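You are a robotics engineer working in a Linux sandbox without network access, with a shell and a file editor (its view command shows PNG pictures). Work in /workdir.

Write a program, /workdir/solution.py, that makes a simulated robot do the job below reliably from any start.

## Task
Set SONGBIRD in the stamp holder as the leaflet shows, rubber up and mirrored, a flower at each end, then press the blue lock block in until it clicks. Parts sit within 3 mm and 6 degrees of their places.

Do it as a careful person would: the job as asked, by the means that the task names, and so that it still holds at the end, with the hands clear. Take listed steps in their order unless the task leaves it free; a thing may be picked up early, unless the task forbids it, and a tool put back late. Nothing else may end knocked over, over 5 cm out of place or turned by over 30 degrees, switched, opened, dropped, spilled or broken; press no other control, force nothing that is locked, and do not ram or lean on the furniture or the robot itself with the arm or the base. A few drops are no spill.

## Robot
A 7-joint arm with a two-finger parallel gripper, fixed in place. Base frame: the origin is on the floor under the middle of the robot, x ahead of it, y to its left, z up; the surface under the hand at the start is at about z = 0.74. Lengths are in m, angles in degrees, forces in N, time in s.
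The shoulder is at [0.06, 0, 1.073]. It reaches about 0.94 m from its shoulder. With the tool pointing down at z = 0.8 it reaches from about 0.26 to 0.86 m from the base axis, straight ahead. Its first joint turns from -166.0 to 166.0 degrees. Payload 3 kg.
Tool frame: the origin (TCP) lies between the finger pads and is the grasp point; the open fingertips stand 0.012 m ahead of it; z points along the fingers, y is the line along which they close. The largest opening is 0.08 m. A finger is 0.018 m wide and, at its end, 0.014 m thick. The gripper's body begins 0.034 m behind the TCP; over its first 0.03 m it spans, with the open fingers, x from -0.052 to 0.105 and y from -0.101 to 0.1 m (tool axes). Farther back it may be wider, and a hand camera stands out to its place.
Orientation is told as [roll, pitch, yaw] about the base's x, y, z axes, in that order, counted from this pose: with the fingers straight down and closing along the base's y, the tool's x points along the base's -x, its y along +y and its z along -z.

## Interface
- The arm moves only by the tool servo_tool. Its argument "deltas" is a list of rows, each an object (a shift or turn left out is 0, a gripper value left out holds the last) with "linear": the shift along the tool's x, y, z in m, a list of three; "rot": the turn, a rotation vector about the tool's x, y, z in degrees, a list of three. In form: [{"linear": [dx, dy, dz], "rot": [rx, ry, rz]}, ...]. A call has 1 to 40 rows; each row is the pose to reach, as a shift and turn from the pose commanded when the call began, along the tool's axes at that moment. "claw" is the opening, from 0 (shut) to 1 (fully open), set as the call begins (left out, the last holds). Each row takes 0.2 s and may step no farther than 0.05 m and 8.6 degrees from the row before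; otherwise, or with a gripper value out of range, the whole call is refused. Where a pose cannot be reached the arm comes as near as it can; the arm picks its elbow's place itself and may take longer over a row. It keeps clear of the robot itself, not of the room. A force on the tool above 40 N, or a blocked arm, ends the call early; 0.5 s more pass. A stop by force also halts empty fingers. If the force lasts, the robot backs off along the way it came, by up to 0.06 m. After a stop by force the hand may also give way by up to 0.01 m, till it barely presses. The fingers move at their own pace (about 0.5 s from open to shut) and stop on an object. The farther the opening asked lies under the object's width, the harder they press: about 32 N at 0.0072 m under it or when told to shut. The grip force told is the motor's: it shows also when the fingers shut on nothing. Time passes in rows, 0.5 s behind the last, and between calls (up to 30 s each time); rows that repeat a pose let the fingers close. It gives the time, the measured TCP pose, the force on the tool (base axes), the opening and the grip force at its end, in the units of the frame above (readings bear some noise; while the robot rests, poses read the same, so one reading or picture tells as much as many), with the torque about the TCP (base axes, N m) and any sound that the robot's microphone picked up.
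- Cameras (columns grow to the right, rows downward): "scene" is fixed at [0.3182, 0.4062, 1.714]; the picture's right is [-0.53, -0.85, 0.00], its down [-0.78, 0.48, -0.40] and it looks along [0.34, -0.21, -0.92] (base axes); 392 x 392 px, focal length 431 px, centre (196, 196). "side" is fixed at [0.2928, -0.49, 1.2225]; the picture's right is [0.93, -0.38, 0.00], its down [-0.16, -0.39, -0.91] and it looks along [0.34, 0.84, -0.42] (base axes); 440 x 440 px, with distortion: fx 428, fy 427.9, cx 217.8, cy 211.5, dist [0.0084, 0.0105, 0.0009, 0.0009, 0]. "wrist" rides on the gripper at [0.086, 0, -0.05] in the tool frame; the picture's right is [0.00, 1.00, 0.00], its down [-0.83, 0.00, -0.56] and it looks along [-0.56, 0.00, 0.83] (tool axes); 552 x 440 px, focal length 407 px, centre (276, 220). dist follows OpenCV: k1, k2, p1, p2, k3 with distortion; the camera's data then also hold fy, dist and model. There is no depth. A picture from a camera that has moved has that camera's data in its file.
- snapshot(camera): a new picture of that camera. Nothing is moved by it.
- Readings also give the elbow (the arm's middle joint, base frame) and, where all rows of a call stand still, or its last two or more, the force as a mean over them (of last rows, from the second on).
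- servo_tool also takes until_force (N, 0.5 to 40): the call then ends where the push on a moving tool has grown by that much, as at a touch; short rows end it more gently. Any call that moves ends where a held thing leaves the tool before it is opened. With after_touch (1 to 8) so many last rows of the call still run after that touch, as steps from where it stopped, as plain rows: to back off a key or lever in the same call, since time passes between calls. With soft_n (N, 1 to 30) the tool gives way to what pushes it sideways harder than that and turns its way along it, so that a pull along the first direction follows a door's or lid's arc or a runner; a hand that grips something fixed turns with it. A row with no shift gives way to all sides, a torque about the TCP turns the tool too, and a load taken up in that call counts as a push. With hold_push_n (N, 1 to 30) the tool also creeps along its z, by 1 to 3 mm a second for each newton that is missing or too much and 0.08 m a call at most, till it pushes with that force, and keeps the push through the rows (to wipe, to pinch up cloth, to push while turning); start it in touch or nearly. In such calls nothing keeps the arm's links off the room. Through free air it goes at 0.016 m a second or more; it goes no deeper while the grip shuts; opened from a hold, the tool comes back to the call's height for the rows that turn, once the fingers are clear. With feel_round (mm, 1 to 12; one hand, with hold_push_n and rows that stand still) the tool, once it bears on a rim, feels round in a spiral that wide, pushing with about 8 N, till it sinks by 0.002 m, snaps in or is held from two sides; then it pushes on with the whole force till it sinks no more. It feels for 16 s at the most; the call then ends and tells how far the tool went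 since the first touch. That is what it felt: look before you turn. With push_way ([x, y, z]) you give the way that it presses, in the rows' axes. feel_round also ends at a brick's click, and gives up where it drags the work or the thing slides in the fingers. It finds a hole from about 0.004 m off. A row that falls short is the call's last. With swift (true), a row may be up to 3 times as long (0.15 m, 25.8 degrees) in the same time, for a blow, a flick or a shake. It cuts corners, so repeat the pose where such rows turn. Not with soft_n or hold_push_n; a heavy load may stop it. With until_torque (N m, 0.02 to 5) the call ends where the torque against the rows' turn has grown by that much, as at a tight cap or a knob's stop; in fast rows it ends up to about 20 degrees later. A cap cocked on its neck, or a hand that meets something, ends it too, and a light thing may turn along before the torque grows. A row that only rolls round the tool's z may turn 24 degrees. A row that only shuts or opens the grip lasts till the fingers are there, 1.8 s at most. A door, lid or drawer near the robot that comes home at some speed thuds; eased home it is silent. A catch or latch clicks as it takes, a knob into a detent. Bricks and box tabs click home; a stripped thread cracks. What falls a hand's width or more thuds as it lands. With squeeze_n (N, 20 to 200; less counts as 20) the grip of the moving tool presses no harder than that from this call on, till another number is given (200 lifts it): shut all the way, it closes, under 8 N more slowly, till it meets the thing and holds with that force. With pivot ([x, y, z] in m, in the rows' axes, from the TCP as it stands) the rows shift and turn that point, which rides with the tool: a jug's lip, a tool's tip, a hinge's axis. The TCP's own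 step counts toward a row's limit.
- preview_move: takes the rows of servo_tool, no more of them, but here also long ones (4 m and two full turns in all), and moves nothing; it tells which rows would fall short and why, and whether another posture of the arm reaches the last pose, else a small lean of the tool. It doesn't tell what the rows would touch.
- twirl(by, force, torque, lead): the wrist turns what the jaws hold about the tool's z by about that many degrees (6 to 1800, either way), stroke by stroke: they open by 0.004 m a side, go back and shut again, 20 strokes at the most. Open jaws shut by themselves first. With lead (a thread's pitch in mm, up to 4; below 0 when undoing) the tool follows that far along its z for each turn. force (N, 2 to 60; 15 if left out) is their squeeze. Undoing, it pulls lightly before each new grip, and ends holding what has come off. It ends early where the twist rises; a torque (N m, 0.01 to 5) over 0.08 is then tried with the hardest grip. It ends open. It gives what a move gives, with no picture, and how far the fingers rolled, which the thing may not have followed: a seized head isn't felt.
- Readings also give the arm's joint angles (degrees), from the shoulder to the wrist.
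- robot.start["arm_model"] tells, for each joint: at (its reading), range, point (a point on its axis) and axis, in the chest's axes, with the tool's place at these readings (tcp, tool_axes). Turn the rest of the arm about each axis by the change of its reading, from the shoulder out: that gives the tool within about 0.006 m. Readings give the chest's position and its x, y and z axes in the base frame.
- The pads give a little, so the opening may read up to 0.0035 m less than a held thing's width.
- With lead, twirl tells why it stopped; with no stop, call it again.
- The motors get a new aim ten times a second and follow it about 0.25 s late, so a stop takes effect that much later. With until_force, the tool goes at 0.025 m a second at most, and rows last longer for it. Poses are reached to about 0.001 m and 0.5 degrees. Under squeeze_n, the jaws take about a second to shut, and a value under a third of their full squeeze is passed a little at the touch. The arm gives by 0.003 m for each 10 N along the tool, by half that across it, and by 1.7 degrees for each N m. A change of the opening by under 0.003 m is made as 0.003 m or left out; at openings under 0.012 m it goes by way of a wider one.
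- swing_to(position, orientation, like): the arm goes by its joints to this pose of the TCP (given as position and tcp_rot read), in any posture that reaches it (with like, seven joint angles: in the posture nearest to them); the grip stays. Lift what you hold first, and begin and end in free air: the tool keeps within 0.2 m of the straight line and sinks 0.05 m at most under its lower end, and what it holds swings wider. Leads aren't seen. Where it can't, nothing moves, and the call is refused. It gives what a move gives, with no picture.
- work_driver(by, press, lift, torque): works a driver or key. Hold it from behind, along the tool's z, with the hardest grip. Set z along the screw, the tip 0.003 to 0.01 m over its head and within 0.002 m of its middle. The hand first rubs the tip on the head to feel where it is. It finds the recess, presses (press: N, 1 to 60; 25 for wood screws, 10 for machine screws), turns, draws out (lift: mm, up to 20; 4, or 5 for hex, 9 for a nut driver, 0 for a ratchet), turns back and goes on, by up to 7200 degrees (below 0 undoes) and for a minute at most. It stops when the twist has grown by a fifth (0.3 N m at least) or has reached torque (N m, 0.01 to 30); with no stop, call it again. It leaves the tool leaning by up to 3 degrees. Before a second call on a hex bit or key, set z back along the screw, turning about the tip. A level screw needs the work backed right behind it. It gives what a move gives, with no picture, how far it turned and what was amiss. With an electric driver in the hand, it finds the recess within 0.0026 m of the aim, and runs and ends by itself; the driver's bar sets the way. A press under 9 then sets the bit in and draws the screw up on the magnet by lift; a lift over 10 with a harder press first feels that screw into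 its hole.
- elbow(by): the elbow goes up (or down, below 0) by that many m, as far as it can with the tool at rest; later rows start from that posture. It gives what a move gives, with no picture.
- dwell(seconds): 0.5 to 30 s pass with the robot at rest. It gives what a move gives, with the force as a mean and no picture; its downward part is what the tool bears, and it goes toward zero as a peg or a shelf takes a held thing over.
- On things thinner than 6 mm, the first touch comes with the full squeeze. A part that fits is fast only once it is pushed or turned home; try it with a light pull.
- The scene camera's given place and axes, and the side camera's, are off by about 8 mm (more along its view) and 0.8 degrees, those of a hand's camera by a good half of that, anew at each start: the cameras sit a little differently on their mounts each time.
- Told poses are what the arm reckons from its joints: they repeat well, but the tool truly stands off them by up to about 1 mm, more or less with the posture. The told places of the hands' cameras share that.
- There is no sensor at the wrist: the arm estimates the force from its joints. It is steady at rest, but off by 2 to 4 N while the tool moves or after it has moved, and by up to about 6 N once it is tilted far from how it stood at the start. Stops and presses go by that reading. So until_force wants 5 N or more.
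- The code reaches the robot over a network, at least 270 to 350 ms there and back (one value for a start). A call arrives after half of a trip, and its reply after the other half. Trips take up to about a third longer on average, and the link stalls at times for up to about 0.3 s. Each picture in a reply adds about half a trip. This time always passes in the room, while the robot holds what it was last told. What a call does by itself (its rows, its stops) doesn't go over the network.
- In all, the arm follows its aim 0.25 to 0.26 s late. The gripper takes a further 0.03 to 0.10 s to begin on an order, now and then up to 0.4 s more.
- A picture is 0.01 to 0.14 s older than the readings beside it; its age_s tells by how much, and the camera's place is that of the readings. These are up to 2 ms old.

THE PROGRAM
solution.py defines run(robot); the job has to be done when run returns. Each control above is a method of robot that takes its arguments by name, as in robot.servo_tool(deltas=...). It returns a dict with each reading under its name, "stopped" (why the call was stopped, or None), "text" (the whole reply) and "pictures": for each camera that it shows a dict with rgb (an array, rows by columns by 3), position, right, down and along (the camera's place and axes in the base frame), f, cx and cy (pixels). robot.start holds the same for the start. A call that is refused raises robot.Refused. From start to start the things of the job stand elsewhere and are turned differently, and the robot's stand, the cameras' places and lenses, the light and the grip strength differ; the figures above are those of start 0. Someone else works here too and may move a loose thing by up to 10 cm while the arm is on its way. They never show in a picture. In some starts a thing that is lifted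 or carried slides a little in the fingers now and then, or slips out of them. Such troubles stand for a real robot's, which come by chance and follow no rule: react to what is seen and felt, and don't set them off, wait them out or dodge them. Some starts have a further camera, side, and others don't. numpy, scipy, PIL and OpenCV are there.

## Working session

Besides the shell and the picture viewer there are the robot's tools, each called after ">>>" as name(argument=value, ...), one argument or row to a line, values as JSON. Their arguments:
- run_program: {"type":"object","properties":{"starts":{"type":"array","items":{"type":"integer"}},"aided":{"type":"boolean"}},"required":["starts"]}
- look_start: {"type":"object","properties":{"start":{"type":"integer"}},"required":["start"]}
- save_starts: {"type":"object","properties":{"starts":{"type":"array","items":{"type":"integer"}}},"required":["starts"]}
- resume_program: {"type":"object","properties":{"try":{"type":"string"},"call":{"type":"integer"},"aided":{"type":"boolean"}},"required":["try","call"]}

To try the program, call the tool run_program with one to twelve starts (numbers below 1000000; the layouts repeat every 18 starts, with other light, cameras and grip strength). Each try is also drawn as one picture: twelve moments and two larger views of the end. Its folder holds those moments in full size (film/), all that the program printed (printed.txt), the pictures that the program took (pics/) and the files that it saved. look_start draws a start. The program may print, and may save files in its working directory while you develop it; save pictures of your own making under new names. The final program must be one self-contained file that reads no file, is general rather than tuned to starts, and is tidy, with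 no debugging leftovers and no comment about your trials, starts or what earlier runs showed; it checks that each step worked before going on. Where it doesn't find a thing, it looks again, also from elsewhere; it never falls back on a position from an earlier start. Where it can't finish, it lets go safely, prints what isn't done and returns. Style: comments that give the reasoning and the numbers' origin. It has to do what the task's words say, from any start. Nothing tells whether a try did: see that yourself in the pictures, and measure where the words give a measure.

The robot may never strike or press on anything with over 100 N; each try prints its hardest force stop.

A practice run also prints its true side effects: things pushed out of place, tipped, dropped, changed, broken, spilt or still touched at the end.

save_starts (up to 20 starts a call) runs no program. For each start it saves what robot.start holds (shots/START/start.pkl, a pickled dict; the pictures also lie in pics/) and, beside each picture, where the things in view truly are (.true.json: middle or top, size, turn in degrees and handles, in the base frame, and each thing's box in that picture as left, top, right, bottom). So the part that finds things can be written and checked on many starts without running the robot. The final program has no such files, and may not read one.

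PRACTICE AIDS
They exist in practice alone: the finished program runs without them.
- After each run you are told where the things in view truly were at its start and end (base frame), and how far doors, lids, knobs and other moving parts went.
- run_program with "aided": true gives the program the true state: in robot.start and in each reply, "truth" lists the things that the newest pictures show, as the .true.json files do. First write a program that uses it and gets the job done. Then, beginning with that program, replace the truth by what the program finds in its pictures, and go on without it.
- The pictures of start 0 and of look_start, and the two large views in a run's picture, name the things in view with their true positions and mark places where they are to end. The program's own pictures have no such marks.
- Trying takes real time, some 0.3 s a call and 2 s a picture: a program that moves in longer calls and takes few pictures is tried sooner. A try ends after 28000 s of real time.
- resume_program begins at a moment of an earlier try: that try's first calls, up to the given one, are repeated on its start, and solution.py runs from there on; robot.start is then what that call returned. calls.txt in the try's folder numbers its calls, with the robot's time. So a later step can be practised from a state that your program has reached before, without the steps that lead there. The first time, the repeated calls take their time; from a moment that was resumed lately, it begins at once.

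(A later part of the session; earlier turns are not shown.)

```bash
cd /workdir/dev; cat p2.py
```

```text
# ------------------------------------------------------------------------------------ pictures

class View:
    """A picture, its camera's pose (x right, y down, z ahead) and its colours sorted by thing."""

    def __init__(self, picture):
        self.rgb = picture['rgb'].astype(np.float32)
        u, _, vt = np.linalg.svd(np.array([picture[axis] for axis in ('right', 'down', 'along')]).T)
        self.told = self.cam = Pose(picture['position'], u @ vt)
        self.f = picture['f']
        self.centre = np.array([picture['cx'], picture['cy']]) - 0.5    # pixel i spans i to i + 1
        self.open = np.pad(np.ones(np.array(self.rgb.shape[:2]) - 6, np.uint8), 3)
        r, g, b = np.moveaxis(self.rgb, 2, 0)
        # Each map is high on its thing and low around it. They are sums of channels, not ratios,
        # so that blur does not shift their edges.
        self.maps = {'brass': (r + g) / 2, 'wood': r - g, 'rubber': -g, 'lock': b - g, 'paper': b}
        # Ratios hold in light and shade. Rubber gives 0.45 here; wood, brass and the base under 0.15.
        r, g, b = np.moveaxis(cv2.GaussianBlur(self.rgb, (0, 0), 0.6), 2, 0)
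        self.red = np.clip((np.minimum(r - g, r - 2 * g + b) / (r + g + 20) - 0.1) / 0.2, 0, 1)
        self.blue = ((b - g) / (b + g + 20) > 0.09) & (b > 1.5 * r)
        self.green = ((g - r) / (g + r + 10) > 0.1) & ~self.blue

    def project(self, points, cam=None):
        cam = cam or self.cam
        q = (np.asarray(points) - cam.p) @ cam.R
        return q[..., :2] / np.maximum(q[..., 2:], MM) * self.f + self.centre

    def on_level(self, pixels, z):
        """Where the pixels' rays meet the level z."""
        flat = (np.asarray(pixels, float) - self.centre) / self.f
        rays = np.concatenate([flat, np.ones_like(flat[..., :1])], -1) @ self.cam.R.T
        return self.cam.p + rays * (z - self.cam.p[2]) / np.minimum(rays[..., 2:], -0.05)

    def sample(self, image, points):
        uv = self.project(points)
        return map_coordinates(np.asarray(image, np.float32), [uv[..., 1], uv[..., 0]], order=1)

    def shows(self, points):
        return self.sample(self.open, points) > 0.99

    def cover(self, points, margin):
        """Marks the hull of the points, grown by so many pixels, as hidden."""
        hull = cv2.convexHull(np.clip(self.project(points), -3000, 3000).astype(np.int32))
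        cv2.fillConvexPoly(self.open, hull, 0)
        cv2.polylines(self.open, [hull], True, 0, 2 * margin)

    def cover_edges(self, box):
        for a, b in itertools.combinations(range(8), 2):
            if a ^ b in (1, 2, 4):      # these corners differ along one axis only
                points = np.linspace(*box.corners()[[a, b]], 30)
                points = points[(points - self.cam.p) @ self.cam.R[:, 2] > 0.02]
                cv2.polylines(self.open, [np.round(self.project(points)).astype(np.int32)], False, 0, 4)

    def cover_rubber(self, shape, pose):
        for depth in (0, RUBBER_TOP - HALF_HEIGHT) * bool(shape.loops):
            loops = [np.round(self.project(pose(loop - depth * UP))).astype(np.int32) for loop in shape.loops]
            cv2.polylines(cv2.fillPoly(self.open, loops, 0), loops, True, 0, 4)

    def edge_field(self):
        """The edges as complex numbers of length 0 to 1 and of twice their normal's angle, so that
        light to dark counts like dark to light. A change of 3 % a pixel gives half the length."""
        down, right = np.gradient(np.log(cv2.GaussianBlur(self.rgb, (0, 0), 0.8) + 20), axis=(0, 1))
        field = np.mean((right + 1j * down) ** 2, 2)
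        return field / (abs(field) + 0.03 ** 2) * self.open

    def find_edges(self, name, points, outwards, ways, reach):
        """Searches across the given edge points, so many pixels each way, for the steepest fall of
        that map (with no name, for any change of colour). Gives the spots, the normals, the falls."""
        uv = self.project(points)
        way = unit(self.project(points + 0.1 * MM * ways) - uv)
        normal = np.c_[way[:, 1], -way[:, 0]]
        normal *= np.sign(np.sum(normal * (self.project(points + 0.1 * MM * outwards) - uv), 1))[:, None]
        steps = np.arange(-reach - 1.5, reach + 1.6, 0.5)
        spots = (uv[:, None, None] + steps[:, None, None] * normal[:, None, None]
                 + np.array([[-1.0], [0.0], [1.0]]) * way[:, None, None])

        def fall_of(image):
            across = map_coordinates(image, [spots[..., 1], spots[..., 0]], order=1, mode='nearest').mean(2)
            return -2 * gaussian_filter1d(across, 1.3, order=1, axis=1, mode='nearest')

        fall = fall_of(self.maps[name]) if name else np.sqrt(sum(fall_of(self.rgb[..., c]) ** 2 for c in range(3)))
        i, each = fall[:, 3:-3].argmax(1) + 3, np.arange(len(points))
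        a, b, c = fall[each, i - 1], fall[each, i], fall[each, i + 1]
        peak = steps[i] + 0.5 * np.clip(0.5 * (a - c) / np.minimum(a - 2 * b + c, -1e-6), -1, 1)
        return uv + peak[:, None] * normal, normal, b


# An edge set is (map's name, points, outward normals, directions), in the thing's own frame.

def unhidden(edges, view, pose, others, share=0.995):
    """The part of an edge set that is in the picture and not behind one of the other boxes."""
    name, points, outwards, ways = edges
    beside = pose(points + 0.7 * MM * outwards)
    keep = view.shows(beside)
    for box in others:
        keep &= ~box.cuts(view.cam.p, beside, share)
    return name, points[keep], outwards[keep], ways[keep]


def rim_edges(others=()):
    """The brass rim's outer edge: in any light, brass is brighter than the base and its own flank."""
    points, ways = along_loop(rectangle(*RIM_HALF), 2.5 * MM)
    return lambda view, pose: [unhidden(('brass', points, np.cross(ways, UP), ways), view, pose, others)]


def block_edges(kind, others=(), on_mat=True, body=True):
    """A block's outline against what lies behind it, and its rubber's outline against the wood.
    On the mat, the parts of the outline that have one of the other boxes behind them are left out."""
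    shape = SHAPES[kind]

    def edges(view, pose):
        eye, sets = pose.inv()(view.cam.p), []
        if body:
            points, ways = along_loop(shape.body[hull_of(view, pose(shape.body))], 2 * MM)
            # Seen from low down, the rubber hides part of the far edge.
            bare = (points[:, 2] < HALF_HEIGHT - MM) | (view.sample(view.red, pose(points)) < 0.5)
            points, ways = points[bare], ways[bare]
            outwards = unit(np.cross(ways, points - eye))
            outwards *= np.sign(np.sum(outwards * points, 1))[:, None]
            name = 'lock' if kind == 'lock' else 'wood' if on_mat else None
            sets.append(unhidden((name, points, outwards, ways), view, pose, others, np.inf if on_mat else 0.995))
        if shape.loops and unit(eye - RUBBER_TOP * UP)[2] > 0.1:
            # Where the rubber's dark flank faces the camera, its outline is the flank's foot.
            points, outwards = shape.glyph.copy(), np.cross(shape.glyph_way, UP)
            points[np.sum((eye - points) * outwards, 1) > 0, 2] = HALF_HEIGHT
            sets.append(unhidden(('rubber', points, outwards, shape.glyph_way), view, pose, others))
        return sets
    return edges


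def all_edges(kind, others):
    """The edges of a block in the fingers or tumbled: as above, and the creases between its faces
    in view. These stand in for the rubber, which may be out of sight."""
    outline = block_edges(kind, others, on_mat=False)

    def edges(view, pose):
        eye, sets = pose.inv()(view.cam.p), outline(view, pose)
        for a, b, *normals in SHAPES[kind].edges:
            if min(normals @ (eye - a)) > 5 * MM:
                way = unit(b - a)
                points = a + np.outer(np.arange(2 * MM, norm(b - a) - MM, 2 * MM), way)
                outwards, ways = (np.tile(v, (len(points), 1)) for v in (unit(np.cross(way, eye - a)), way))
                sets.append(unhidden((None, points, outwards, ways), view, pose, others, 0.95))
        return sets
    return edges


def fit(pose, edges_of, views, reaches, spread, axes=np.eye(3), mount=None):
    """Moves a pose until the thing's edges lie on those in the views.

    reaches are the search widths (pixels) of the rounds, spread how far off the first guess may be
    (mm and degrees, in the given axes). With a mount, the camera's error is fitted too. Gives the
    pose, the mount and, for each edge set, the share of its points that lie on an edge.
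    """
    guess, free = pose, 6 if mount is None else 12
    # The mount's spread is the robot's stated one: some 5 mm and half a degree.
    stiffness = (np.r_[spread, 5, 5, 5, 0.5, 0.5, 0.5] * np.tile(np.repeat([MM, DEG], 3), 2))[:free] ** -2.0

    def moved(step):
        return pose.nudged(step[:6], axes), mount and mount.nudged(step[6:], np.eye(3))

    def misses(at, seat):
        return [np.sum((view.project(at(points), seat and view.told @ seat) - spots) * normals, 1)
                for view, points, spots, normals, _ in found]

    for reach in reaches:
        found = []
        for view in views:
            view.cam = view.told @ mount if mount else view.cam
            for name, points, outwards, ways in edges_of(view, pose):
                if len(points):
                    found.append((view, points, *view.find_edges(
                        name, pose(points), outwards @ pose.R.T, ways @ pose.R.T, reach)))
        if not found:
            return guess, mount, np.zeros(1)
        strong = np.concatenate([falls > 4 for *_, falls in found])     # grain alone stays under 4
        for _ in range(3):
            miss = np.concatenate(misses(pose, mount))
            slopes = np.array([np.concatenate(misses(*moved(e))) - miss for e in np.eye(free) * 1e-6]).T / 1e-6
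            weights = strong / (1 + (miss / max(reach / 4, 0.6)) ** 2)
            drift = guess.step_to(pose, axes)
            if mount:
                drift = np.r_[drift, Pose().step_to(mount, np.eye(3))]
            pose, mount = moved(-np.linalg.solve(slopes.T @ (slopes * weights[:, None]) + np.diag(stiffness),
                                                 slopes.T @ (weights * miss) + stiffness * drift))
    # A point lies on an edge if it is within 1.2 pixels or, close up, the shapes' own 0.4 mm of it.
    support = [np.mean((abs(miss) < max(1.2, 0.4 * MM * view.f / norm(pose.p - view.cam.p))) & (falls > 4))
               for miss, (view, *_, falls) in zip(misses(pose, mount), found)]
    return pose, mount, np.array(support)


def overlap(view, image, polygons, around):
    """The shared and the joint area of a painted shape and an image of shares (0 to 1), within the
    hull of some points. polygons are lists of 3-D loops, each list painted even-odd."""
    around = view.project(around)
    low = np.maximum(around.min(0).astype(int) - 1, 0)
    high = np.minimum(around.max(0).astype(int) + 3, image.shape[::-1])
    if (high - low).min() < 2:
        return 0, 0
    window = np.s_[low[1]:high[1], low[0]:high[0]]
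    fine = np.zeros(3 * (high - low)[::-1], np.uint8)
    for loops in polygons:
        cv2.fillPoly(fine, [np.round(((view.project(c) - low) * 3 + 1) * 8).astype(np.int32) for c in loops],
                     255, shift=3)
    painted = cv2.resize(fine, tuple(high - low), interpolation=cv2.INTER_AREA) / 255
    judged = cv2.fillConvexPoly(np.zeros(painted.shape, np.uint8),
                                cv2.convexHull(np.round(around - low).astype(np.int32)), 1) * view.open[window]
    seen = image[window].astype(float)
    return np.sum(np.minimum(painted, seen) * judged), np.sum(np.maximum(painted, seen) * judged)


def hull_of(view, points):
    """Those of the points that make their outline in the picture, in order."""
    return cv2.convexHull(view.project(points).astype(np.float32), returnPoints=False)[:, 0]


def colour_areas(view, kind, pose, whole):
    """The shared and the joint area of the picture's blue and the lock's outline, or of its red and
    that block's rubber, flanks included. That is judged on the rubber's face, or on the whole block."""
    shape = SHAPES[kind]
    if kind == 'lock':
        body = pose(shape.body)
        return overlap(view, view.blue, [[body[hull_of(view, body)]]], pose(1.35 * shape.body))
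    depths = (0, 0.8 * MM, 1.5 * MM) if pose.inv()(view.cam.p)[2] > HALF_HEIGHT else ()
    levels = (-HALF_HEIGHT if whole else HALF_HEIGHT, RUBBER_TOP)
    return overlap(view, view.red, [[pose(loop - depth * UP) for loop in shape.loops] for depth in depths],
                   pose(np.concatenate([rectangle(*shape.half[:2] + 0.5 * MM, z) for z in levels])))


def colour_match(view, kind, pose):
    shared, joint = colour_areas(view, kind, pose, False)
    return shared / max(joint, 1)


PATCH = np.stack([*np.meshgrid(*[np.arange(-16, 16.1, 0.8) * MM] * 2), np.zeros((41, 41))], -1)


def glyph_patterns():
    """Each glyph at each 6 degrees, painted on PATCH about its centroid, for a first guess."""
    guesses, patterns = [], []
    for kind in GLYPHS:
        for yaw in range(0, 360, 6):
            R = turn('z', yaw)
            fine = cv2.fillPoly(np.zeros((164, 164), np.uint8), [
                np.round((loop @ R.T)[:, :2] / (0.2 * MM) + 81.5).astype(np.int32) for loop in SHAPES[kind].loops], 255)
            middle = np.argwhere(fine).mean(0)[::-1] - 81.5
            fine = np.roll(fine, -np.round(middle).astype(int), (1, 0))
            pattern = cv2.GaussianBlur(cv2.resize(fine, (41, 41), interpolation=cv2.INTER_AREA) / 255, (0, 0), 0.9)
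            patterns.append(unit((pattern - pattern.mean()).ravel()))
            guesses.append((kind, Pose([*(-middle * 0.2 * MM), 0], R)))
    return guesses, np.array(patterns, np.float32)


GLYPH_GUESSES, GLYPH_PATTERNS = glyph_patterns()
# A block stands flat on a known level. Its size in the picture would tell its height only to 1 %.
STANDING = (5, 5, 0.1, 0.1, 0.1, 15)


def blobs(view, mask, z, smallest, largest):
    """The patches of a mask that are whole in the picture and of that area (mm^2, across the line
    of sight) if they lie at the level z. Gives each one's mask and its middle on that level."""
    count, labels, stats, middles = cv2.connectedComponentsWithStats(mask.astype(np.uint8))
    cut = np.unique(labels[view.open == 0])
    for label in range(1, count):
        middle = view.on_level(middles[label], z)
        ray = (middle - view.cam.p) @ view.cam.R
        area = stats[label, cv2.CC_STAT_AREA] * (ray[2] / view.f / MM) ** 2 * unit(ray)[2]
        if label not in cut and smallest < area < largest:
            yield labels == label, middle


def read_glyph(view, mask, middle, others, on_mat):
    """The standing block whose rubber makes that red patch, or None."""
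    red = view.red * cv2.dilate(mask.astype(np.uint8), np.ones((3, 3), np.uint8))
    patch = view.sample(red, middle + PATCH)
    if patch.sum() < 20:
        return None
    middle = middle + np.tensordot(patch, PATCH) / patch.sum()
    patch = view.sample(red, middle + PATCH)
    likeness = GLYPH_PATTERNS @ unit((patch - patch.mean()).ravel())
    tried, best, best_score = [], None, 0
    for i in np.argsort(-likeness)[:60]:
        kind, offset = GLYPH_GUESSES[i]
        if likeness[i] < max(likeness.max() - 0.15, 0.55) or len(tried) == 5:
            break
        period = 180 if kind in ('I', 'N', 'O', 'flower') else 360
        if any(k == kind and abs(wrap((yaw - offset.yaw) * 360 / period)) < 50 for k, yaw in tried):
            continue
        tried.append((kind, offset.yaw))
        guess = offset.shifted(middle - (RUBBER_TOP - 0.8 * MM) * UP)
        scale = view.f * MM / norm(middle - view.cam.p)
        pose, _, support = fit(guess, block_edges(kind, others, on_mat), [view], (1 + scale, 1.5, 1.5), STANDING)
        match = colour_match(view, kind, pose)
        # The body's outline has a say too: it alone tells which way a flower's block runs, and an I
        # from the rubber's flank of a block that lies on its side.
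        score = match + 0.3 * support.mean()
        if match > 0.65 and support[-1] > 0.55 and support[0] > 0.15 and score > best_score:
            best, best_score = Block(kind, pose, seen_from=norm(pose.p - view.cam.p)), score
    return best


def read_foot(view, block, others):
    """Looks for the small letter on the block's end faces and turns its pose to suit."""
    for side in (-1, 1):
        face = block.pose(grid(np.arange(-3.6, 3.7, 0.4), [13 * side], np.arange(-5, 8.1, 0.4)) * MM)
        facing = unit(view.cam.p - face.mean(0)) @ block.pose.R[:, 1] * side
        # The print's strokes are 1 mm wide and blur away under about 0.9 pixels to the mm.
        if facing * view.f * MM / norm(view.cam.p - block.pose.p) < 0.9 or not view.shows(face).all():
            continue
        if any(box.cuts(view.cam.p, face, 1).any() for box in others):
            continue
        shade = view.sample(view.rgb[..., 0], face).reshape(19, -1)
        dip = 1 - np.percentile(shade / np.percentile(shade, 80, axis=0), 4)
        if not 0.15 < dip < 0.3:
            if (dip >= 0.3) == (side > 0):
                block.pose = block.pose @ Pose(R=turn('z', 180))
            block.sure = True
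    return block


def read_lock(view, _, middle, others, on_mat):
    """The standing lock block that makes that blue patch, or None."""
    guesses = [Pose(middle, turn('z', yaw)) for yaw in range(0, 180, 5)]
    first = max(guesses, key=lambda pose: colour_match(view, 'lock', pose))
    best, best_score = None, 0
    for yaw in (0, 90):
        pose, _, support = fit(first @ Pose(R=turn('z', yaw)), block_edges('lock', others, on_mat), [view],
                               (6, 3, 1.5, 1.5), STANDING)
        score = colour_match(view, 'lock', pose) + 0.3 * support.mean()
        if support.mean() > 0.7 and score > best_score:
            best, best_score = Block('lock', pose, seen_from=norm(pose.p - view.cam.p)), score
    return best


def blurred(field, pixels):
    return cv2.GaussianBlur(field.real, (0, 0), pixels) + 1j * cv2.GaussianBlur(field.imag, (0, 0), pixels)


def odd_spots(view, z):
    """Spots on that level where the picture's open part has sharp edges of more than one direction
    within a block's width, the clearest first. The mat's lines and long straight edges don't count."""
    shade = (80 * np.log(cv2.GaussianBlur(view.rgb, (0, 0), 0.8) / 20 + 1)).astype(np.uint8)
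    green = cv2.erode(view.green.astype(np.uint8), np.ones((5, 5), np.uint8))
    field = view.edge_field() * (cv2.Canny(shade, 15, 30, L2gradient=True) > 0) * (green == 0)
    field /= np.maximum(abs(field), 1e-6)
    size = HALF_LENGTH * view.f / (view.cam.p[2] - z)
    mixed = (cv2.GaussianBlur(abs(field), (0, 0), size) - abs(blurred(field, size))) * size
    # A block gives 0.5 to 2.5; what is left of the known things stays under 0.35.
    peaks = np.argwhere((mixed == cv2.dilate(mixed, np.ones((31, 31), np.uint8))) & (mixed > 0.35))
    return view.on_level(peaks[np.argsort(-mixed[tuple(peaks.T)]), ::-1], z)


def rough_poses(views, kind, places):
    """Scores and poses of the block with its middle at one of the places, which lie close together,
    by how well its edges lie along those in the views and its rubber on red. The turns tried are
    about 10 degrees apart, the places 4 mm; the blur bridges that."""
    turns, shape, spot = Rotation.random(3000, random_state=0).as_matrix(), SHAPES[kind], places.mean(0)
    a, b, *normals = np.einsum('rij,ekj->krei', turns, shape.edges)
    top = spot + shape.top * turns[:, :, 2]
    score = np.zeros((len(turns), len(places)), np.float32)
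    for view in views:
        stride = [1, view.open.shape[1]]
        moves = np.round(view.project(places) - view.project(spot)).astype(int) @ stride

        def taken(image, pixels):
            return image.take((np.round(pixels).astype(int) @ stride)[:, None] + moves, mode='clip')

        field = blurred(view.edge_field(), 2.5).astype(np.complex64)
        in_sight = np.sum(normals * (view.cam.p - spot - a), -1).max(0) > 0
        start, end = view.project(spot + a), view.project(spot + b)
        way = (end - start) @ [1, -1j]
        weights = -way ** 2 / np.maximum(abs(way), 1e-6) * in_sight
        weights = (weights / np.sqrt(abs(weights).sum(1, keepdims=True))).astype(np.complex64)
        for share, edge in itertools.product((0.15, 0.38, 0.62, 0.85), range(len(shape.edges))):
            score += (weights[:, edge, None] * taken(field, start[:, edge] + share * (end - start)[:, edge])).real
        # So weighted, the colour counts about half as much as all the edges.
        colour = cv2.GaussianBlur(np.float32((view.blue if kind == 'lock' else view.red) * view.open), (0, 0), 7)
        facing = np.sum(turns[:, :, 2] * (view.cam.p - top), 1) > 0
        score += 25 * facing[:, None] * taken(colour, view.project(top))
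    return [(score[i].max(), Pose(places[score[i].argmax()], turns[i])) for i in np.argsort(-score.max(1))[:12]]


def read_tumbled(views, kind, spot, solids):
    """The score and the pose of a block that lies any way up near the spot, on the solids, or None.
    Its body is found first, then which of that body's 24 like turns shows the rubber as the views do."""
    edges, shape, guesses = all_edges(kind, solids), SHAPES[kind], []

    def fitted(guess):
        pose, _, support = fit(guess, edges, views, (8, 5, 3, 1.5), (5, 5, 5, 10, 10, 10))
        shared, joint = np.sum([colour_areas(view, kind, pose, True) for view in views], 0)
        rests = abs(least_gap([shape.box(pose)], solids)) < 5 * MM
        # Upside down it shows no red, and none is due; 50 pixels on both sides make that a match.
        return support.mean() * rests, (shared + 50) / (joint + 50), pose

    for level in (-20, 0, 20, 40):      # from flat on the table to on top of the row
        places = spot + grid(*[range(-24, 25, 4)] * 2, range(level - 8, level + 9, 4)) * MM
        room = np.min([box.distance(places) for box in solids], 0)
        places = places[(room > shape.half.min() - 2 * MM) & (room < norm(shape.half))]
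        guesses += rough_poses(views, kind, places) if len(places) else []
    bodies = [fitted(pose) for _, pose in sorted(guesses, key=lambda guess: -guess[0])[:12]]
    if not bodies:
        return None
    body = max(bodies, key=lambda found: found[0] + found[1] / 4)[2]
    support, match, pose = max((fitted(body @ Pose(R=R)) for R in Rotation.create_group('O').as_matrix()),
                               key=lambda found: found[0] + found[1] / 2)
    log('tumbled', kind, round(support, 2), round(match, 2), fmt(pose))  # DEV
    return (support + match / 2, pose) if support > 0.62 and support + match / 2 > 1 else None


def level_grid(middle, yaw, half, cell):
    """Points on a level square about the middle; the first index runs along the yaw."""
    steps = np.arange(-half, half + cell / 2, cell)
    flat = np.stack([*np.meshgrid(steps, steps, indexing='ij'), np.zeros((len(steps),) * 2)], -1)
    return Pose(middle, turn('z', yaw))(flat)


def find_mat(views, z, cell):
    """The pose of the mat-sized rectangle that holds the most green and the least else."""
    def votes(points):
        seen = sum(view.shows(points) * 1.0 for view in views)
        green = sum(view.sample(view.green * view.open, points) for view in views)
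        # Arm and parts hide some green, so its absence counts for less than its presence.
        return np.where(seen > 0, 1.5 * green / np.maximum(seen, 1) - 0.5, 0).astype(np.float32)

    points = level_grid([0.5, 0, z], 0, 1.0, 5 * MM)
    patches = cv2.morphologyEx((votes(points) > 0.25).astype(np.uint8), cv2.MORPH_OPEN, np.ones((5, 5), np.uint8))
    count, labels, stats, _ = cv2.connectedComponentsWithStats(patches)
    if count < 2 or stats[1:, cv2.CC_STAT_AREA].max() * (5 * MM) ** 2 < 0.05:
        return None
    green = points[labels == 1 + stats[1:, cv2.CC_STAT_AREA].argmax()]
    _, sides, yaw = cv2.minAreaRect((green[:, :2] / MM).astype(np.float32))
    yaw += 90 * (sides[0] > sides[1])
    middle = green.mean(0)
    yaw += 180 * (turn('z', yaw)[:, 0] @ middle < 0)
    size = tuple(2 * int(round(half / cell)) + 1 for half in MAT_HALF[::-1])
    best, best_sum = None, -np.inf
    for way in yaw + np.arange(-1.5, 1.6, 0.5):
        points = level_grid(middle, way, 0.6, cell)
        sums = cv2.boxFilter(votes(points), -1, size, borderType=cv2.BORDER_CONSTANT)
        if sums.max() > best_sum:
            best, best_sum = Pose(points[np.unravel_index(sums.argmax(), sums.shape)], turn('z', way)), sums.max()
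    return best


def find_holder(view, z):
    """The holder's pose from one picture that shows its whole rim, or None: a bright frame of the
    rim's size with dark on all four sides, and the blue label at one corner."""
    cell, guesses = 2 * MM, []
    bright = np.log(view.maps['brass'] + 10)
    middle = view.on_level(view.centre, z)
    for yaw in range(0, 180, 3):
        points = level_grid(middle, yaw, 0.3, cell)
        top, seen = view.sample(bright, points), view.shows(points)
        steps = []
        for axis, band in ((0, (2, 15)), (1, (90, 2))):
            mean = cv2.blur(top, band[::-1])
            for side in (-1, 1):
                inside, outside = (side * int(round((RIM_HALF[axis] + d) / cell)) for d in (-3 * MM, 4 * MM))
                steps.append(np.where(np.roll(seen, -outside, axis),
                                      np.roll(mean, -inside, axis) - np.roll(mean, -outside, axis), -1))
        score = np.min(steps, 0) + np.mean(steps, 0)
        guesses.append((score.max(), Pose(points[np.unravel_index(score.argmax(), score.shape)], turn('z', yaw))))
    for _, guess in sorted(guesses, key=lambda scored: -scored[0])[:5]:
        pose, _, support = fit(guess, rim_edges(), [view], (8, 5, 3, 1.5, 1.5), (10, 10, 15, 3, 3, 5))
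        ends = [pose, pose @ Pose(R=turn('z', 180))]
        blue = [view.sample(view.blue, end(LABEL)).mean() for end in ends]
        if support.mean() > 0.75 and abs(blue[0] - blue[1]) > 0.12:
            return ends[int(np.argmax(blue))]
    return None


def find_leaflet(views, mat):
    """The leaflet's pose (the middle of its foot, z up the sheet), or None. Its foot and the lowest
    0.1 m of its sides stand against the table, which has less blue in it than paper."""
    points, ways = along_loop(np.array([[0, y * LEAFLET_HALF, z] for y, z in ((-1, 0), (1, 0), (1, 0.1), (-1, 0.1))]), 5 * MM)
    points, ways = points[points[:, 2] < 0.099], ways[points[:, 2] < 0.099]
    outwards = np.cross(ways, [1, 0, 0])
    guesses = [mat @ Pose([x * MM, y * MM, -MAT_THICKNESS], turn('yz', [LEAFLET_LEAN, yaw]))
               for x, y, yaw in grid(range(166, 215, 4), range(-180, 181, 6), range(-8, 9))]
    inside, outside = (np.array([pose(points + by * outwards) for pose in guesses]) for by in (-4 * MM, 4 * MM))
    steps = sum(np.log((view.sample(view.maps['paper'], inside) + 10) / (view.sample(view.maps['paper'], outside) + 10))
                .clip(-0.25, 0.25) * view.shows(inside) * view.shows(outside) for view in views)
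    pose, _, support = fit(guesses[steps.sum(1).argmax()],
                           lambda view, at: [unhidden(('paper', points, outwards, ways), view, at, ())],
                           views, (5, 3, 2), (5, 5, 1, 0.3, 0.5, 2), mat.R)
    log('leaflet', fmt(mat.inv() @ pose), support)  # DEV
    return pose if support.min() > 0.7 else None
```

```bash
cd /workdir/dev; sed -n 1,440p p4.py
```

```text
# ------------------------------------------------------------------------------------ the job

class Job:
    """What is known of the bench, and the steps of the work."""

    def __init__(self, robot):
        self.arm = Arm(robot)
        self.mat = self.holder = self.leaflet = None
        self.holder_home = None     # where the holder lay before the robot shifted it
        self.shifts = 0
        self.loose = []             # the blocks that lie about
        self.row = []               # the parts that are set, with their poses in the holder's frame
        self.checked = True         # whether the row has been seen to be right since it was last disturbed
        self.locked = False
        self.held = None            # the block in the fingers, with its pose in the tool's frame
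        self.gripped = None         # that pose as it was when gripped, or after its last slide
        self.slipped = None         # the block that last slipped out, at the place where it did
        self.barred = []            # poses of the tool that the arm failed to get to

    # ---------------------------------------------------------------- room

    def on_mat(self, point):
        return np.all(abs(self.mat.inv()(point)[:2]) < MAT_HALF)

    def level_at(self, point):
        """The height of what a block would stand on there: the mat or the table."""
        return self.mat.p[2] - (0 if self.on_mat(point) else MAT_THICKNESS)

    def leaflet_box(self):
        """The leaflet and its prop; till it is found, all places where it could stand."""
        if self.leaflet:
            return Box(self.leaflet, (-4 * MM, -LEAFLET_HALF - 8 * MM, -0.1), (0.25, LEAFLET_HALF + 8 * MM, 0.31))
        # The scene camera alone places the mat only to about 30 mm.
        foot = LEAFLET_FOOT - (0 if self.arm.calibrated else 30 * MM)
        return Box(self.mat @ Pose([foot, 0, -MAT_THICKNESS], turn('y', LEAFLET_LEAN - 2)), (0, -1, -0.1), (0.5, 1, 0.32))

    def tall_boxes(self):
        return [self.leaflet_box(), *(Box(self.mat, *wall) for wall in WALLS)]

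    def holder_boxes(self):
        return [Box(self.holder, BASE_LOW, BASE_HIGH),
                Box(self.holder, (-RIM_HALF[0], -RIM_HALF[1], BASE_HIGH[2]), (*RIM_HALF, 0))]

    def past_edge(self, points):
        """How far the points lie past the mat's near edge; below 0 they are over the bare table."""
        return self.mat.inv()(points)[..., 0] + MAT_HALF[0]

    def row_boxes(self):
        return [part.shape.box(self.holder @ part.pose) for part in self.row]

    def held_boxes(self, tool):
        return [self.held.shape.box(tool @ self.held.pose)] if self.held else []

    def rail_boxes(self):
        return [Box(self.mat, *rail) for rail in RAILS]

    def bench_boxes(self):
        return [Box(self.mat, (-2, -2, -1), (2, 2, -MAT_THICKNESS)),
                Box(self.mat, (-MAT_HALF[0], -MAT_HALF[1], -MAT_THICKNESS), (*MAT_HALF, 0)), *self.rail_boxes()]

    def obstacles(self, but=()):
        return [*self.bench_boxes(), *self.tall_boxes(), *self.holder_boxes(), *self.row_boxes(),
                *(block.box for block in self.loose if block not in but)]

    def on_holder(self, block):
        """Whether a loose block lies in or on the holder rather than beside it."""
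        x, y, z = self.holder.inv()(block.pose.p)
        return abs(x) < BASE_HIGH[0] and abs(y) < BASE_HIGH[1] and z > BASE_HIGH[2]

    def stands(self, block):
        """Whether it stands upright on the mat or the table, which is where a scan finds it."""
        return block.upright and abs(block.pose.p[2] - HALF_HEIGHT - self.level_at(block.pose.p)) < 4 * MM

    def headroom(self, tool):
        """How far hand and load are above the level for travel: 9 mm over a filled holder."""
        top = self.mat.p[2] + 44 * MM
        if self.holder:
            top = max(top, self.holder(rectangle(*RIM_HALF, 16 * MM))[:, 2].max(),
                      *(block.pose.p[2] + norm(block.shape.half) for block in self.loose))
        boxes = hand_boxes(tool, self.arm.opening) + self.held_boxes(tool)
        return min(box.pose.p[2] - abs(box.pose.R[2]) @ box.half for box in boxes) - top - 9 * MM

    def above(self, tool):
        """The pose, raised to the level for travel if it is lower."""
        return tool.shifted(max(0, -self.headroom(tool)) * UP)

    def off_leaflet(self, tool):
        """Whether the hand is clear there of the leaflet and the walls."""
        return least_gap(hand_boxes(tool, FULL_OPENING), self.tall_boxes()) > MM

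    def usable(self, tool):
        """Whether the pose is in reach, and unlike those that the arm failed to get to."""
        return reachable(tool) and not any(tool.near(old.at_height(tool.p[2]), 25 * MM, 12) for old in self.barred)

    def route(self, goal):
        """A way through free air to the goal: straight, or else drawn back from the leaflet. A block
        is carried at 0.1 m a second, so that it doesn't fly far if it slips."""
        start, step = self.above(self.arm.aim), 0.02 if self.held else 0.035
        for back in (0, 0.03, 0.06, 0.1, 0.15):
            away = -back * self.mat.R[:, 0]
            corners = [start, start.shifted(away), goal.shifted(away), goal] if back else [start, goal]
            poses = [self.above(pose) for a, b in zip(corners, corners[1:]) for pose in between(a, b, step)]
            if all(self.off_leaflet(pose) and stretch(pose) < 0.716 for pose in poses[:-1]):
                return [start] + poses if norm(start.p - self.arm.aim.p) > MM else poses
        raise Trouble('found no free way')

    def follow(self, corners, step=0.04, **options):
        """Moves straight from corner to corner, minding what is held. Gives why it stopped, if so."""
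        corners = [self.arm.aim] + corners
        stopped = self.arm.run([pose for a, b in zip(corners, corners[1:]) for pose in between(a, b, step)], **options)
        if self.held and self.arm.opening < self.width_held() - 4 * MM:
            self.slipped, self.held = Block(self.held.kind, self.arm.pose @ self.held.pose), None
            raise Trouble(f'{self.slipped.kind} slipped out of the fingers')
        return stopped

    def travel(self, goal, **options):
        for _ in range(2):
            self.arm.raise_elbow()
            if self.arm.wound_up() and not self.held:
                # High up and drawn in, the arm has room to change its posture.
                self.follow(self.route(Pose(SHOULDER, turn('z', bearing(goal.p))) @ Pose([0.45, 0, -0.04], TOOL_DOWN)), 0.045)
                self.arm.unwind()
            stopped = self.follow(self.route(goal), 0.045, **options)
            if not stopped:
                return
        self.barred.append(goal)
        raise Trouble(f'a move was stopped: {stopped}')

    def lower(self, tool):
        """Goes down to the pose, or till the force grows by 8 N. A stop takes 0.25 s, so the last
        4 mm, where a touch is due, are done at 4 mm a second. Gives why it stopped, if so."""
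        near = tool.shifted(4 * MM * UP)
        return self.follow([near], 3 * MM, until_force=8) or self.follow([tool], 0.8 * MM, until_force=8)

    def width_held(self):
        return 2 * self.held.shape.half[abs(self.held.pose.R[1]).argmax()]

    # ---------------------------------------------------------------- looking

    def look(self):
        """A wrist picture with the fingers masked, and what they hold measured and masked."""
        view = self.arm.look()
        hidden = [box.corners() for box in finger_boxes(view.tool, self.arm.opening)]
        if self.held:
            self.measure_held(view)
            # What shows between the fingers, beyond the block, is seen too flatly to be measured.
            hidden += [np.concatenate(hidden), self.held_boxes(view.tool)[0].corners()]
        for corners in hidden:
            view.cover(corners, 5 if self.arm.calibrated else 45)       # a mount 10 mm off: 45 pixels
        return view

    def measure_held(self, view):
        """Measures how the block sits in the fingers. Its distance from the camera shows poorly, so
        it is taken to sit as it was gripped unless another pose fits clearly better: first one that
        has slid up or down, and only if none fits, one that has slid aside or swung."""
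        tool, kind = view.tool, self.held.kind
        edges = all_edges(kind, self.row_boxes() + self.holder_boxes())

        def fitted(aside, down, swing):
            guess = tool @ self.gripped.nudged(np.array([aside * MM, 0, 0, 0, swing * DEG, 0]), np.eye(3))
            pose, _, support = fit(guess.shifted(-down * MM * UP), edges, [view], (6, 3, 1.5),
                                   (0.3, 0.5, 1, 0.2, 0.15 + abs(swing) / 5, 0.5), tool.R)
            return colour_match(view, kind, pose) + support[0] / 2 + support[1:].sum() / 4, tool.inv() @ pose

        score, self.held.pose = fitted(0, 0, 0)
        for guesses, margin in ((grid([0], (-4, -2, 2, 4, 6, 8, 10), [0]), 0.08),
                                (grid((-3, 0, 3), (-3, 0, 3, 6, 9), (0, -10, 10, -20, 20)), 0.4)):
            best, pose = max((fitted(*guess) for guess in guesses), key=lambda found: found[0])
            log('   searched', round(score, 2), round(best, 2), self.gripped.step_to(pose, np.eye(3)) / np.repeat([MM, DEG], 3)) if best > score + margin else None  # DEV
            if best > score + margin:
                score, self.held.pose = best, pose
                self.gripped = pose
            if score > 1.2:     # a true fit scores about 1.5
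                break
        log('held', round(score, 2), self.gripped.step_to(self.held.pose, np.eye(3)) / np.repeat([MM, DEG], 3), fmt(self.held.pose))  # DEV

    def look_at(self, target, distance, yaw=None, pitch=30, merit=None):
        """Takes a picture of the target from the reachable pose nearest to that yaw (else the present
        one) and pitch. The camera looks straight down at a pitch of 34; 0 has the fingers plumb."""
        yaw = lean_and_yaw(self.arm.aim)[1] if yaw is None else yaw
        # The fingers hide the picture's foot, so the target is put 6 degrees over its middle.
        ahead = (self.arm.seat @ self.arm.mount)(distance * np.array([0, -0.1, 1]))
        choices = []
        for way, lean in grid(yaw + np.arange(-180, 180, 15), (30, 20, 10, 0, -10, -20)):
            R = turn('yz', [lean, way]) @ TOOL_DOWN
            tool = Pose(target - R @ ahead, R)
            if self.usable(tool):
                # With the wrist nearly straight, small turns of the hand swing the whole arm about.
                cost = abs(lean_and_yaw(tool)[1] - yaw) / 10 + abs(lean - pitch) + 2 * max(0, 25 - wrist_bend(tool))
                choices.append((cost - (merit(tool(self.arm.seat.p)) if merit else 0), tool))
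        for _, tool in sorted(choices, key=lambda choice: choice[0]):
            if self.headroom(tool) >= 0 and self.off_leaflet(tool):
                self.travel(tool)
                return self.look()
        raise Trouble('found no place to look from')

    def locate_mat(self):
        """Finds the mat roughly, by the scene camera, or failing that by the wrist camera."""
        z = TABLE_Z + MAT_THICKNESS
        for camera in ('scene', 'wrist', 'scene'):
            self.mat = find_mat([View(self.arm.robot.snapshot(camera=camera)['pictures'][camera])], z, 5 * MM)
            if self.mat:
                return
            # The arm may be in the way: swing it aside, level, about the base.
            self.arm.move(Pose(R=turn('z', -25 * np.sign(self.arm.aim.p[1]))) @ self.arm.aim)
        raise Trouble('found no mat')

    def locate_holder(self):
        """Searches for the holder, first where it was or at the mat's near edge, then all around."""
        spots = [self.mat([x, y, 0]) for x, y in ((-0.11, 0), (0, 0), (-0.11, 0.2), (-0.11, -0.2), (-0.25, 0))]
        for pitch, (spot, way) in zip(itertools.cycle((30, 15)), itertools.product(
                ([self.holder.p] if self.holder else []) + spots, (0, 90))):
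            view = self.look_at(spot, 0.38, bearing(spot) + way, pitch)
            found = find_holder(view, self.mat.p[2] - BASE_LOW[2])
            log('holder found', fmt(found))  # DEV
            if found:
                if not (self.holder and found.near(self.holder, 20 * MM, 10)):
                    self.holder_home = found
                self.holder = found
                return view
        raise Trouble('found no holder')

    def calibrate(self):
        """Finds the camera's true seat: the one with which views from all round agree on the rim."""
        views = [self.locate_holder()]
        mount, holder = self.arm.mount, self.holder
        for way, pitch in ((-70, 0), (-30, 30), (20, 0), (70, 30), (120, 0), (170, 30)):
            view = self.look_at(holder.p, 0.25, bearing(holder.p) + way, pitch)
            *fitted, support = fit(holder, rim_edges(), views + [view], (24, 14, 8, 4, 2, 2), (10, 10, 10, 3, 3, 3),
                                   mount=mount)
            if support.min() > 0.7:     # else it has caught a wrong edge
                views.append(view)
                holder, mount = fitted
            log('calibrate', fmt(holder), Pose().step_to(mount, np.eye(3)) / np.repeat([MM, DEG], 3), support)  # DEV
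        if len(views) < 6:
            raise Trouble('the views of the holder do not agree')
        self.holder = self.holder_home = holder
        self.arm.mount = mount
        if holder.tilt < 1.5:       # it tells the mat's level, though an end over the edge may sag
            self.mat = self.mat.at_height(holder(grid((-0.08, 0.08), [0], [BASE_LOW[2]]))[:, 2].max())
        for view in views:
            view.cam = view.told @ mount
        return views

    def locate_leaflet(self):
        """Finds the leaflet, so that the hand may go beside it and closer to it."""
        views = [self.look_at(self.mat([0.19, y, 0.03]), 0.35, self.mat.yaw, 0) for y in (0.15, -0.15)]
        self.leaflet = find_leaflet(views, self.mat)

    def scan(self, view):
        """Brings the list of loose blocks up to date with a picture. Gives those that it shows."""
        fixed = self.holder_boxes() + self.row_boxes() + [block.box for block in self.loose if not self.stands(block)]
        seen = []
        for reader, mask, height, areas in ((read_glyph, view.red > 0.5, 25 * MM, (30, 330)),
                                            (read_lock, view.blue, 12 * MM, (400, 1300))):
            for patch, middle in blobs(view, mask, self.mat.p[2] + height, *areas):
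                middle = view.on_level(view.project(middle), self.level_at(middle) + height)
                if self.leaflet_box().distance(middle) < 0 or any(box.cuts(view.cam.p, middle, 1) for box in fixed):
                    continue
                others = fixed + [block.box for block in self.loose if norm(block.pose.p - middle) > 22 * MM]
                block = reader(view, patch, middle, others, self.on_mat(middle))
                if block:
                    seen.append(self.note(read_foot(view, block, others) if block.kind in TWO_WAY else block))
        # A block whose place now shows bare mat has been moved.
        for block in [block for block in self.loose if block not in seen]:
            spots = block.pose(grid((-0.6, 0, 0.6), (-0.6, 0, 0.6), [0.5]) * block.shape.half)
            if np.mean(view.sample(view.green * view.open, spots)) > 0.6:
                log('gone', block.kind, fmt(block.pose))  # DEV
                self.loose.remove(block)
        log('scan', ' '.join(f'{b.kind}{"" if b.sure else "?"}{miss(b)}' for b in seen))  # DEV
        return seen

    def note(self, block):
        """Enters a sighting. Gives the entry, which keeps the closer look if the block has not moved."""
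        flipped = block.pose @ Pose(R=turn('z', 180))
        for known in self.loose:
            if known.kind == block.kind and norm(known.pose.p - block.pose.p) < 12 * MM:
                if not block.sure and known.pose.near(flipped, 12 * MM, 25):
                    block.pose = flipped
                sure = block.sure or (known.sure and known.pose.near(block.pose, 12 * MM, 25))
                if block.seen_from < known.seen_from + 0.03 or not known.pose.near(block.pose, 3 * MM, 6):
                    known.pose, known.seen_from = block.pose, block.seen_from
                known.sure = sure
                return known
        # There is one block of each kind but the flower, and no two blocks share a place.
        self.loose = [known for known in self.loose if norm(known.pose.p - block.pose.p) >= 12 * MM
                      and (known.kind != block.kind or block.kind == 'flower')] + [block]
        return block

    def missing(self):
        """The kinds still needed that have not been found."""
        have = [block.kind for block in self.loose]
        need = ROW[len(self.row):]
        return [kind for kind in set(need) if need.count(kind) > have.count(kind)]

    def survey(self, views):
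        """Looks the mat over, places it exactly and lists the blocks on it."""
        side = 1 if self.mat.inv()(self.arm.aim.p)[1] > 0 else -1
        for y in side * np.array([0.3, 0.1, -0.1, -0.3]):
            spot = self.mat([0.04, y, 0])
            views.append(self.look_at(spot, 0.3, bearing(spot)))
        self.mat = find_mat(views, self.mat.p[2], 2 * MM) or self.mat
        self.arm.calibrated = True
        log('mat', fmt(self.mat))  # DEV
        for view in views:
            self.scan(view)

    def cover_known(self, view, margin):
        for box in self.row_boxes() + [block.box for block in self.loose]:
            view.cover(box.corners(), margin)

    def strays(self, view):
        """Spots on and near the mat where the picture shows some small thing that is not known."""
        self.cover_known(view, 6)
        border = along_loop(self.mat(rectangle(*MAT_HALF)), 4 * MM)[0]
        ends = [grid((side * TROUGH_END, side * BASE_HIGH[0]), (BASE_LOW[1], BASE_HIGH[1]), (BASE_LOW[2], 0)) for side in (-1, 1)]
        for points in [*(box.corners() for box in self.rail_boxes()),
                       *map(self.holder, [*ends, LABEL, grid([PIN_X], [0], (0, -TROUGH_DEPTH))]),
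                       *([p, p - MAT_THICKNESS * UP] for p in border if self.holder_boxes()[0].distance(p) > 0)]:
            view.cover(points, 6)
        near = Box(self.mat, (-0.38, -0.52, -1), (LEAFLET_FOOT, 0.52, 1))
        return [spot for spot in odd_spots(view, self.mat.p[2] + 20 * MM) if near.distance(spot) < 0]

    def examine(self, kinds, spot):
        """Looks from four sides for a block of one of these kinds that lies any way up at the spot,
        and enters it. A lock is always read in this way: from above it looks alike on all faces."""
        views = [self.look_at(spot, 0.2, bearing(spot) + way, 0) for way in (-70, 10, 90, 170)]
        for view in views:
            self.scan(view)
        self.loose = [block for block in self.loose if block.kind != 'lock' or 'lock' not in kinds]
        if not any(norm(block.pose.p - spot) < 25 * MM and block.kind in kinds for block in self.loose):
            self.read_spot(views, kinds, spot)

    def read_spot(self, views, kinds, spot):
        """Enters the tumbled block that best explains the views of the spot, if any does. Of the
        known things only the edges and the rubber are masked, as the block may lie on top of them."""
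        blocks = [(block.shape, block.pose) for block in self.loose] + [(part.shape, self.holder @ part.pose) for part in self.row]
        solids = [*self.bench_boxes(), *(Box(self.holder, *part) for part in HOLDER_PARTS),
                  *(shape.box(pose) for shape, pose in blocks)]
        solids = [box for box in solids if box.distance(spot) < 0.08]
        for view in views:
            for box in solids:
                view.cover_edges(box)
            for block in blocks:
                view.cover_rubber(*block)
        found = [(*fitted, kind) for kind in kinds if (fitted := read_tumbled(views, kind, spot, solids))]
        if found:
            _, pose, kind = max(found, key=lambda scored: scored[0])
            flat = settled(SHAPES[kind], pose, self.level_at(pose.p))
            self.note(Block(kind, flat if flat.near(pose, 5 * MM, 5) else pose, seen_from=0.2))

    def search(self):
        """Looks for missing parts: where one slipped out, then all over the mat and the table around
        it, each time from another side. Whatever is odd in a picture is looked at closely."""
        places = [(self.slipped.pose.at_height(self.mat.p[2]).p, 0.33, way) for way in (0, 90)] if self.slipped else []
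        side = 1 if self.mat.inv()(self.arm.aim.p)[1] > 0 else -1
        for row, (x, way) in enumerate(((0.08, 60), (-0.08, 0), (-0.24, 90), (0.08, -60))):
            places += [(self.mat([x, y, 0]), 0.27, way) for y in side * (-1) ** row * np.linspace(0.38, -0.38, 5)]
        doubt_lock, self.slipped = self.slipped and self.slipped.kind == 'lock', None
        tried = []
        for place, distance, way in places:
            log('missing', self.missing())  # DEV
            view = self.look_at(place, distance, bearing(place) + way)
            for block in self.scan(view):
                if block.kind == 'lock' and doubt_lock:
                    self.examine(['lock'], block.pose.p)
            for spot in self.strays(view):
                if self.missing() and not any(norm(spot - old) < 12 * MM for old in tried):
                    log('odd spot', self.mat.inv()(spot) / MM)  # DEV
                    tried.append(spot)
                    self.examine(self.missing(), spot)
            if not self.missing():
                return
        raise Trouble(f'could not find {", ".join(self.missing())}')

    def find_foot(self, block):
        """Looks at the end faces of a block that could be either way round."""
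        others = self.holder_boxes() + [other.box for other in self.loose if other is not block]
        eyes = []

        def merit(eye):
            side = np.sign(block.pose.inv()(eye)[1])
            face = block.pose(grid((-4, 4), [13.5 * side], (-5, 8)) * MM)
            hidden = any(box.cuts(eye, face, 1).any() for box in others)
            again = any(norm(eye - old) < 0.05 for old in eyes)
            return 200 * (abs(unit(eye - block.pose.p) @ block.pose.R[:, 1]) - hidden - again)

        while not block.sure and block in self.loose and len(eyes) < 3:
            view = self.look_at(block.pose.p, 0.19, pitch=0, merit=merit)
            eyes.append(view.cam.p)
            self.scan(view)

    def track_holder(self, views, reaches, spread):
        """Refits the holder's pose to new pictures, if it is about where it was."""
        pose, _, support = fit(self.holder, rim_edges(self.row_boxes()), views, reaches, spread, self.holder.R)
        log('holder', self.holder.step_to(pose, self.holder.R) / np.repeat([MM, DEG], 3), support, fmt(pose))  # DEV
        if support.min() < 0.75:
            return False
        self.holder = pose
        return True

    def view_holder(self, yaw):
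        """Two views of the holder, to which its pose has been fitted. They stand 15 degrees to either
        side of it: that gives the height of both long edges, and the parts hide neither."""
        for _ in range(3):
            sides = sorted(self.holder(grid([0], (-0.07, 0.07), [0])), key=lambda spot: norm(spot - self.arm.aim.p))
            views = [self.look_at(spot, 0.28, yaw) for spot in sides]
            if self.track_holder(views, (12, 8, 4, 2, 1.5), (5, 5, 5, 3, 3, 3)):
                for view in views:      # the arm's own error differs between them by up to 1 mm
                    seen = fit(self.holder, rim_edges(self.row_boxes()), [view], (3, 1.5), (1, 1, 1, 0.1, 0.1, 0.1))[0]
                    view.cam = self.holder @ seen.inv() @ view.cam
                return views
            self.locate_holder()
        raise Trouble('lost sight of the holder')

    def measure_part(self, index, views):
        """The pose of that part of the row in the holder's frame, or None if it is not about there."""
        kind, place = ROW[index], place_in_row(index)
        edges = block_edges(kind, self.holder_boxes()[1:] * (kind == 'lock'), on_mat=False, body=kind == 'lock')
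        fits = []
        for shift in grid((0, -2, 2, 5), [0], (0.5, 3)) * MM:
            pose, _, support = fit(self.holder @ place.shifted(shift), edges, views, (3, 2, 1.5),
                                   (2, 1, 1, 0.5, 0.5, 1), self.holder.R)
            fits.append((support.mean(), max(colour_match(view, kind, pose) for view in views), pose))
            if fits[-1][0] > 0.9:
                break
        support, match, pose = max(fits, key=lambda found: found[0] + found[1])
        log('  row', kind, place.step_to(self.holder.inv() @ pose, np.eye(3)) / np.repeat([MM, DEG], 3), round(support, 2), round(match, 2), len(fits))  # DEV
        return self.holder.inv() @ pose if support > 0.6 and match > 0.5 else None

    def check_row(self):
        """Measures where the holder and each part of the row stand. From the first part that is
        missing or off its place, also when seen from another side, the parts count as loose again."""
        for turned in (0, 60):
            views = self.view_holder(lean_and_yaw(self.arm.aim)[1] + turned)
            poses = [self.measure_part(index, views) for index in range(len(self.row))]
            sound = next((index for index, pose in enumerate(poses) if not (pose and in_place(index, pose))), len(poses))
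            if sound == len(poses):
```

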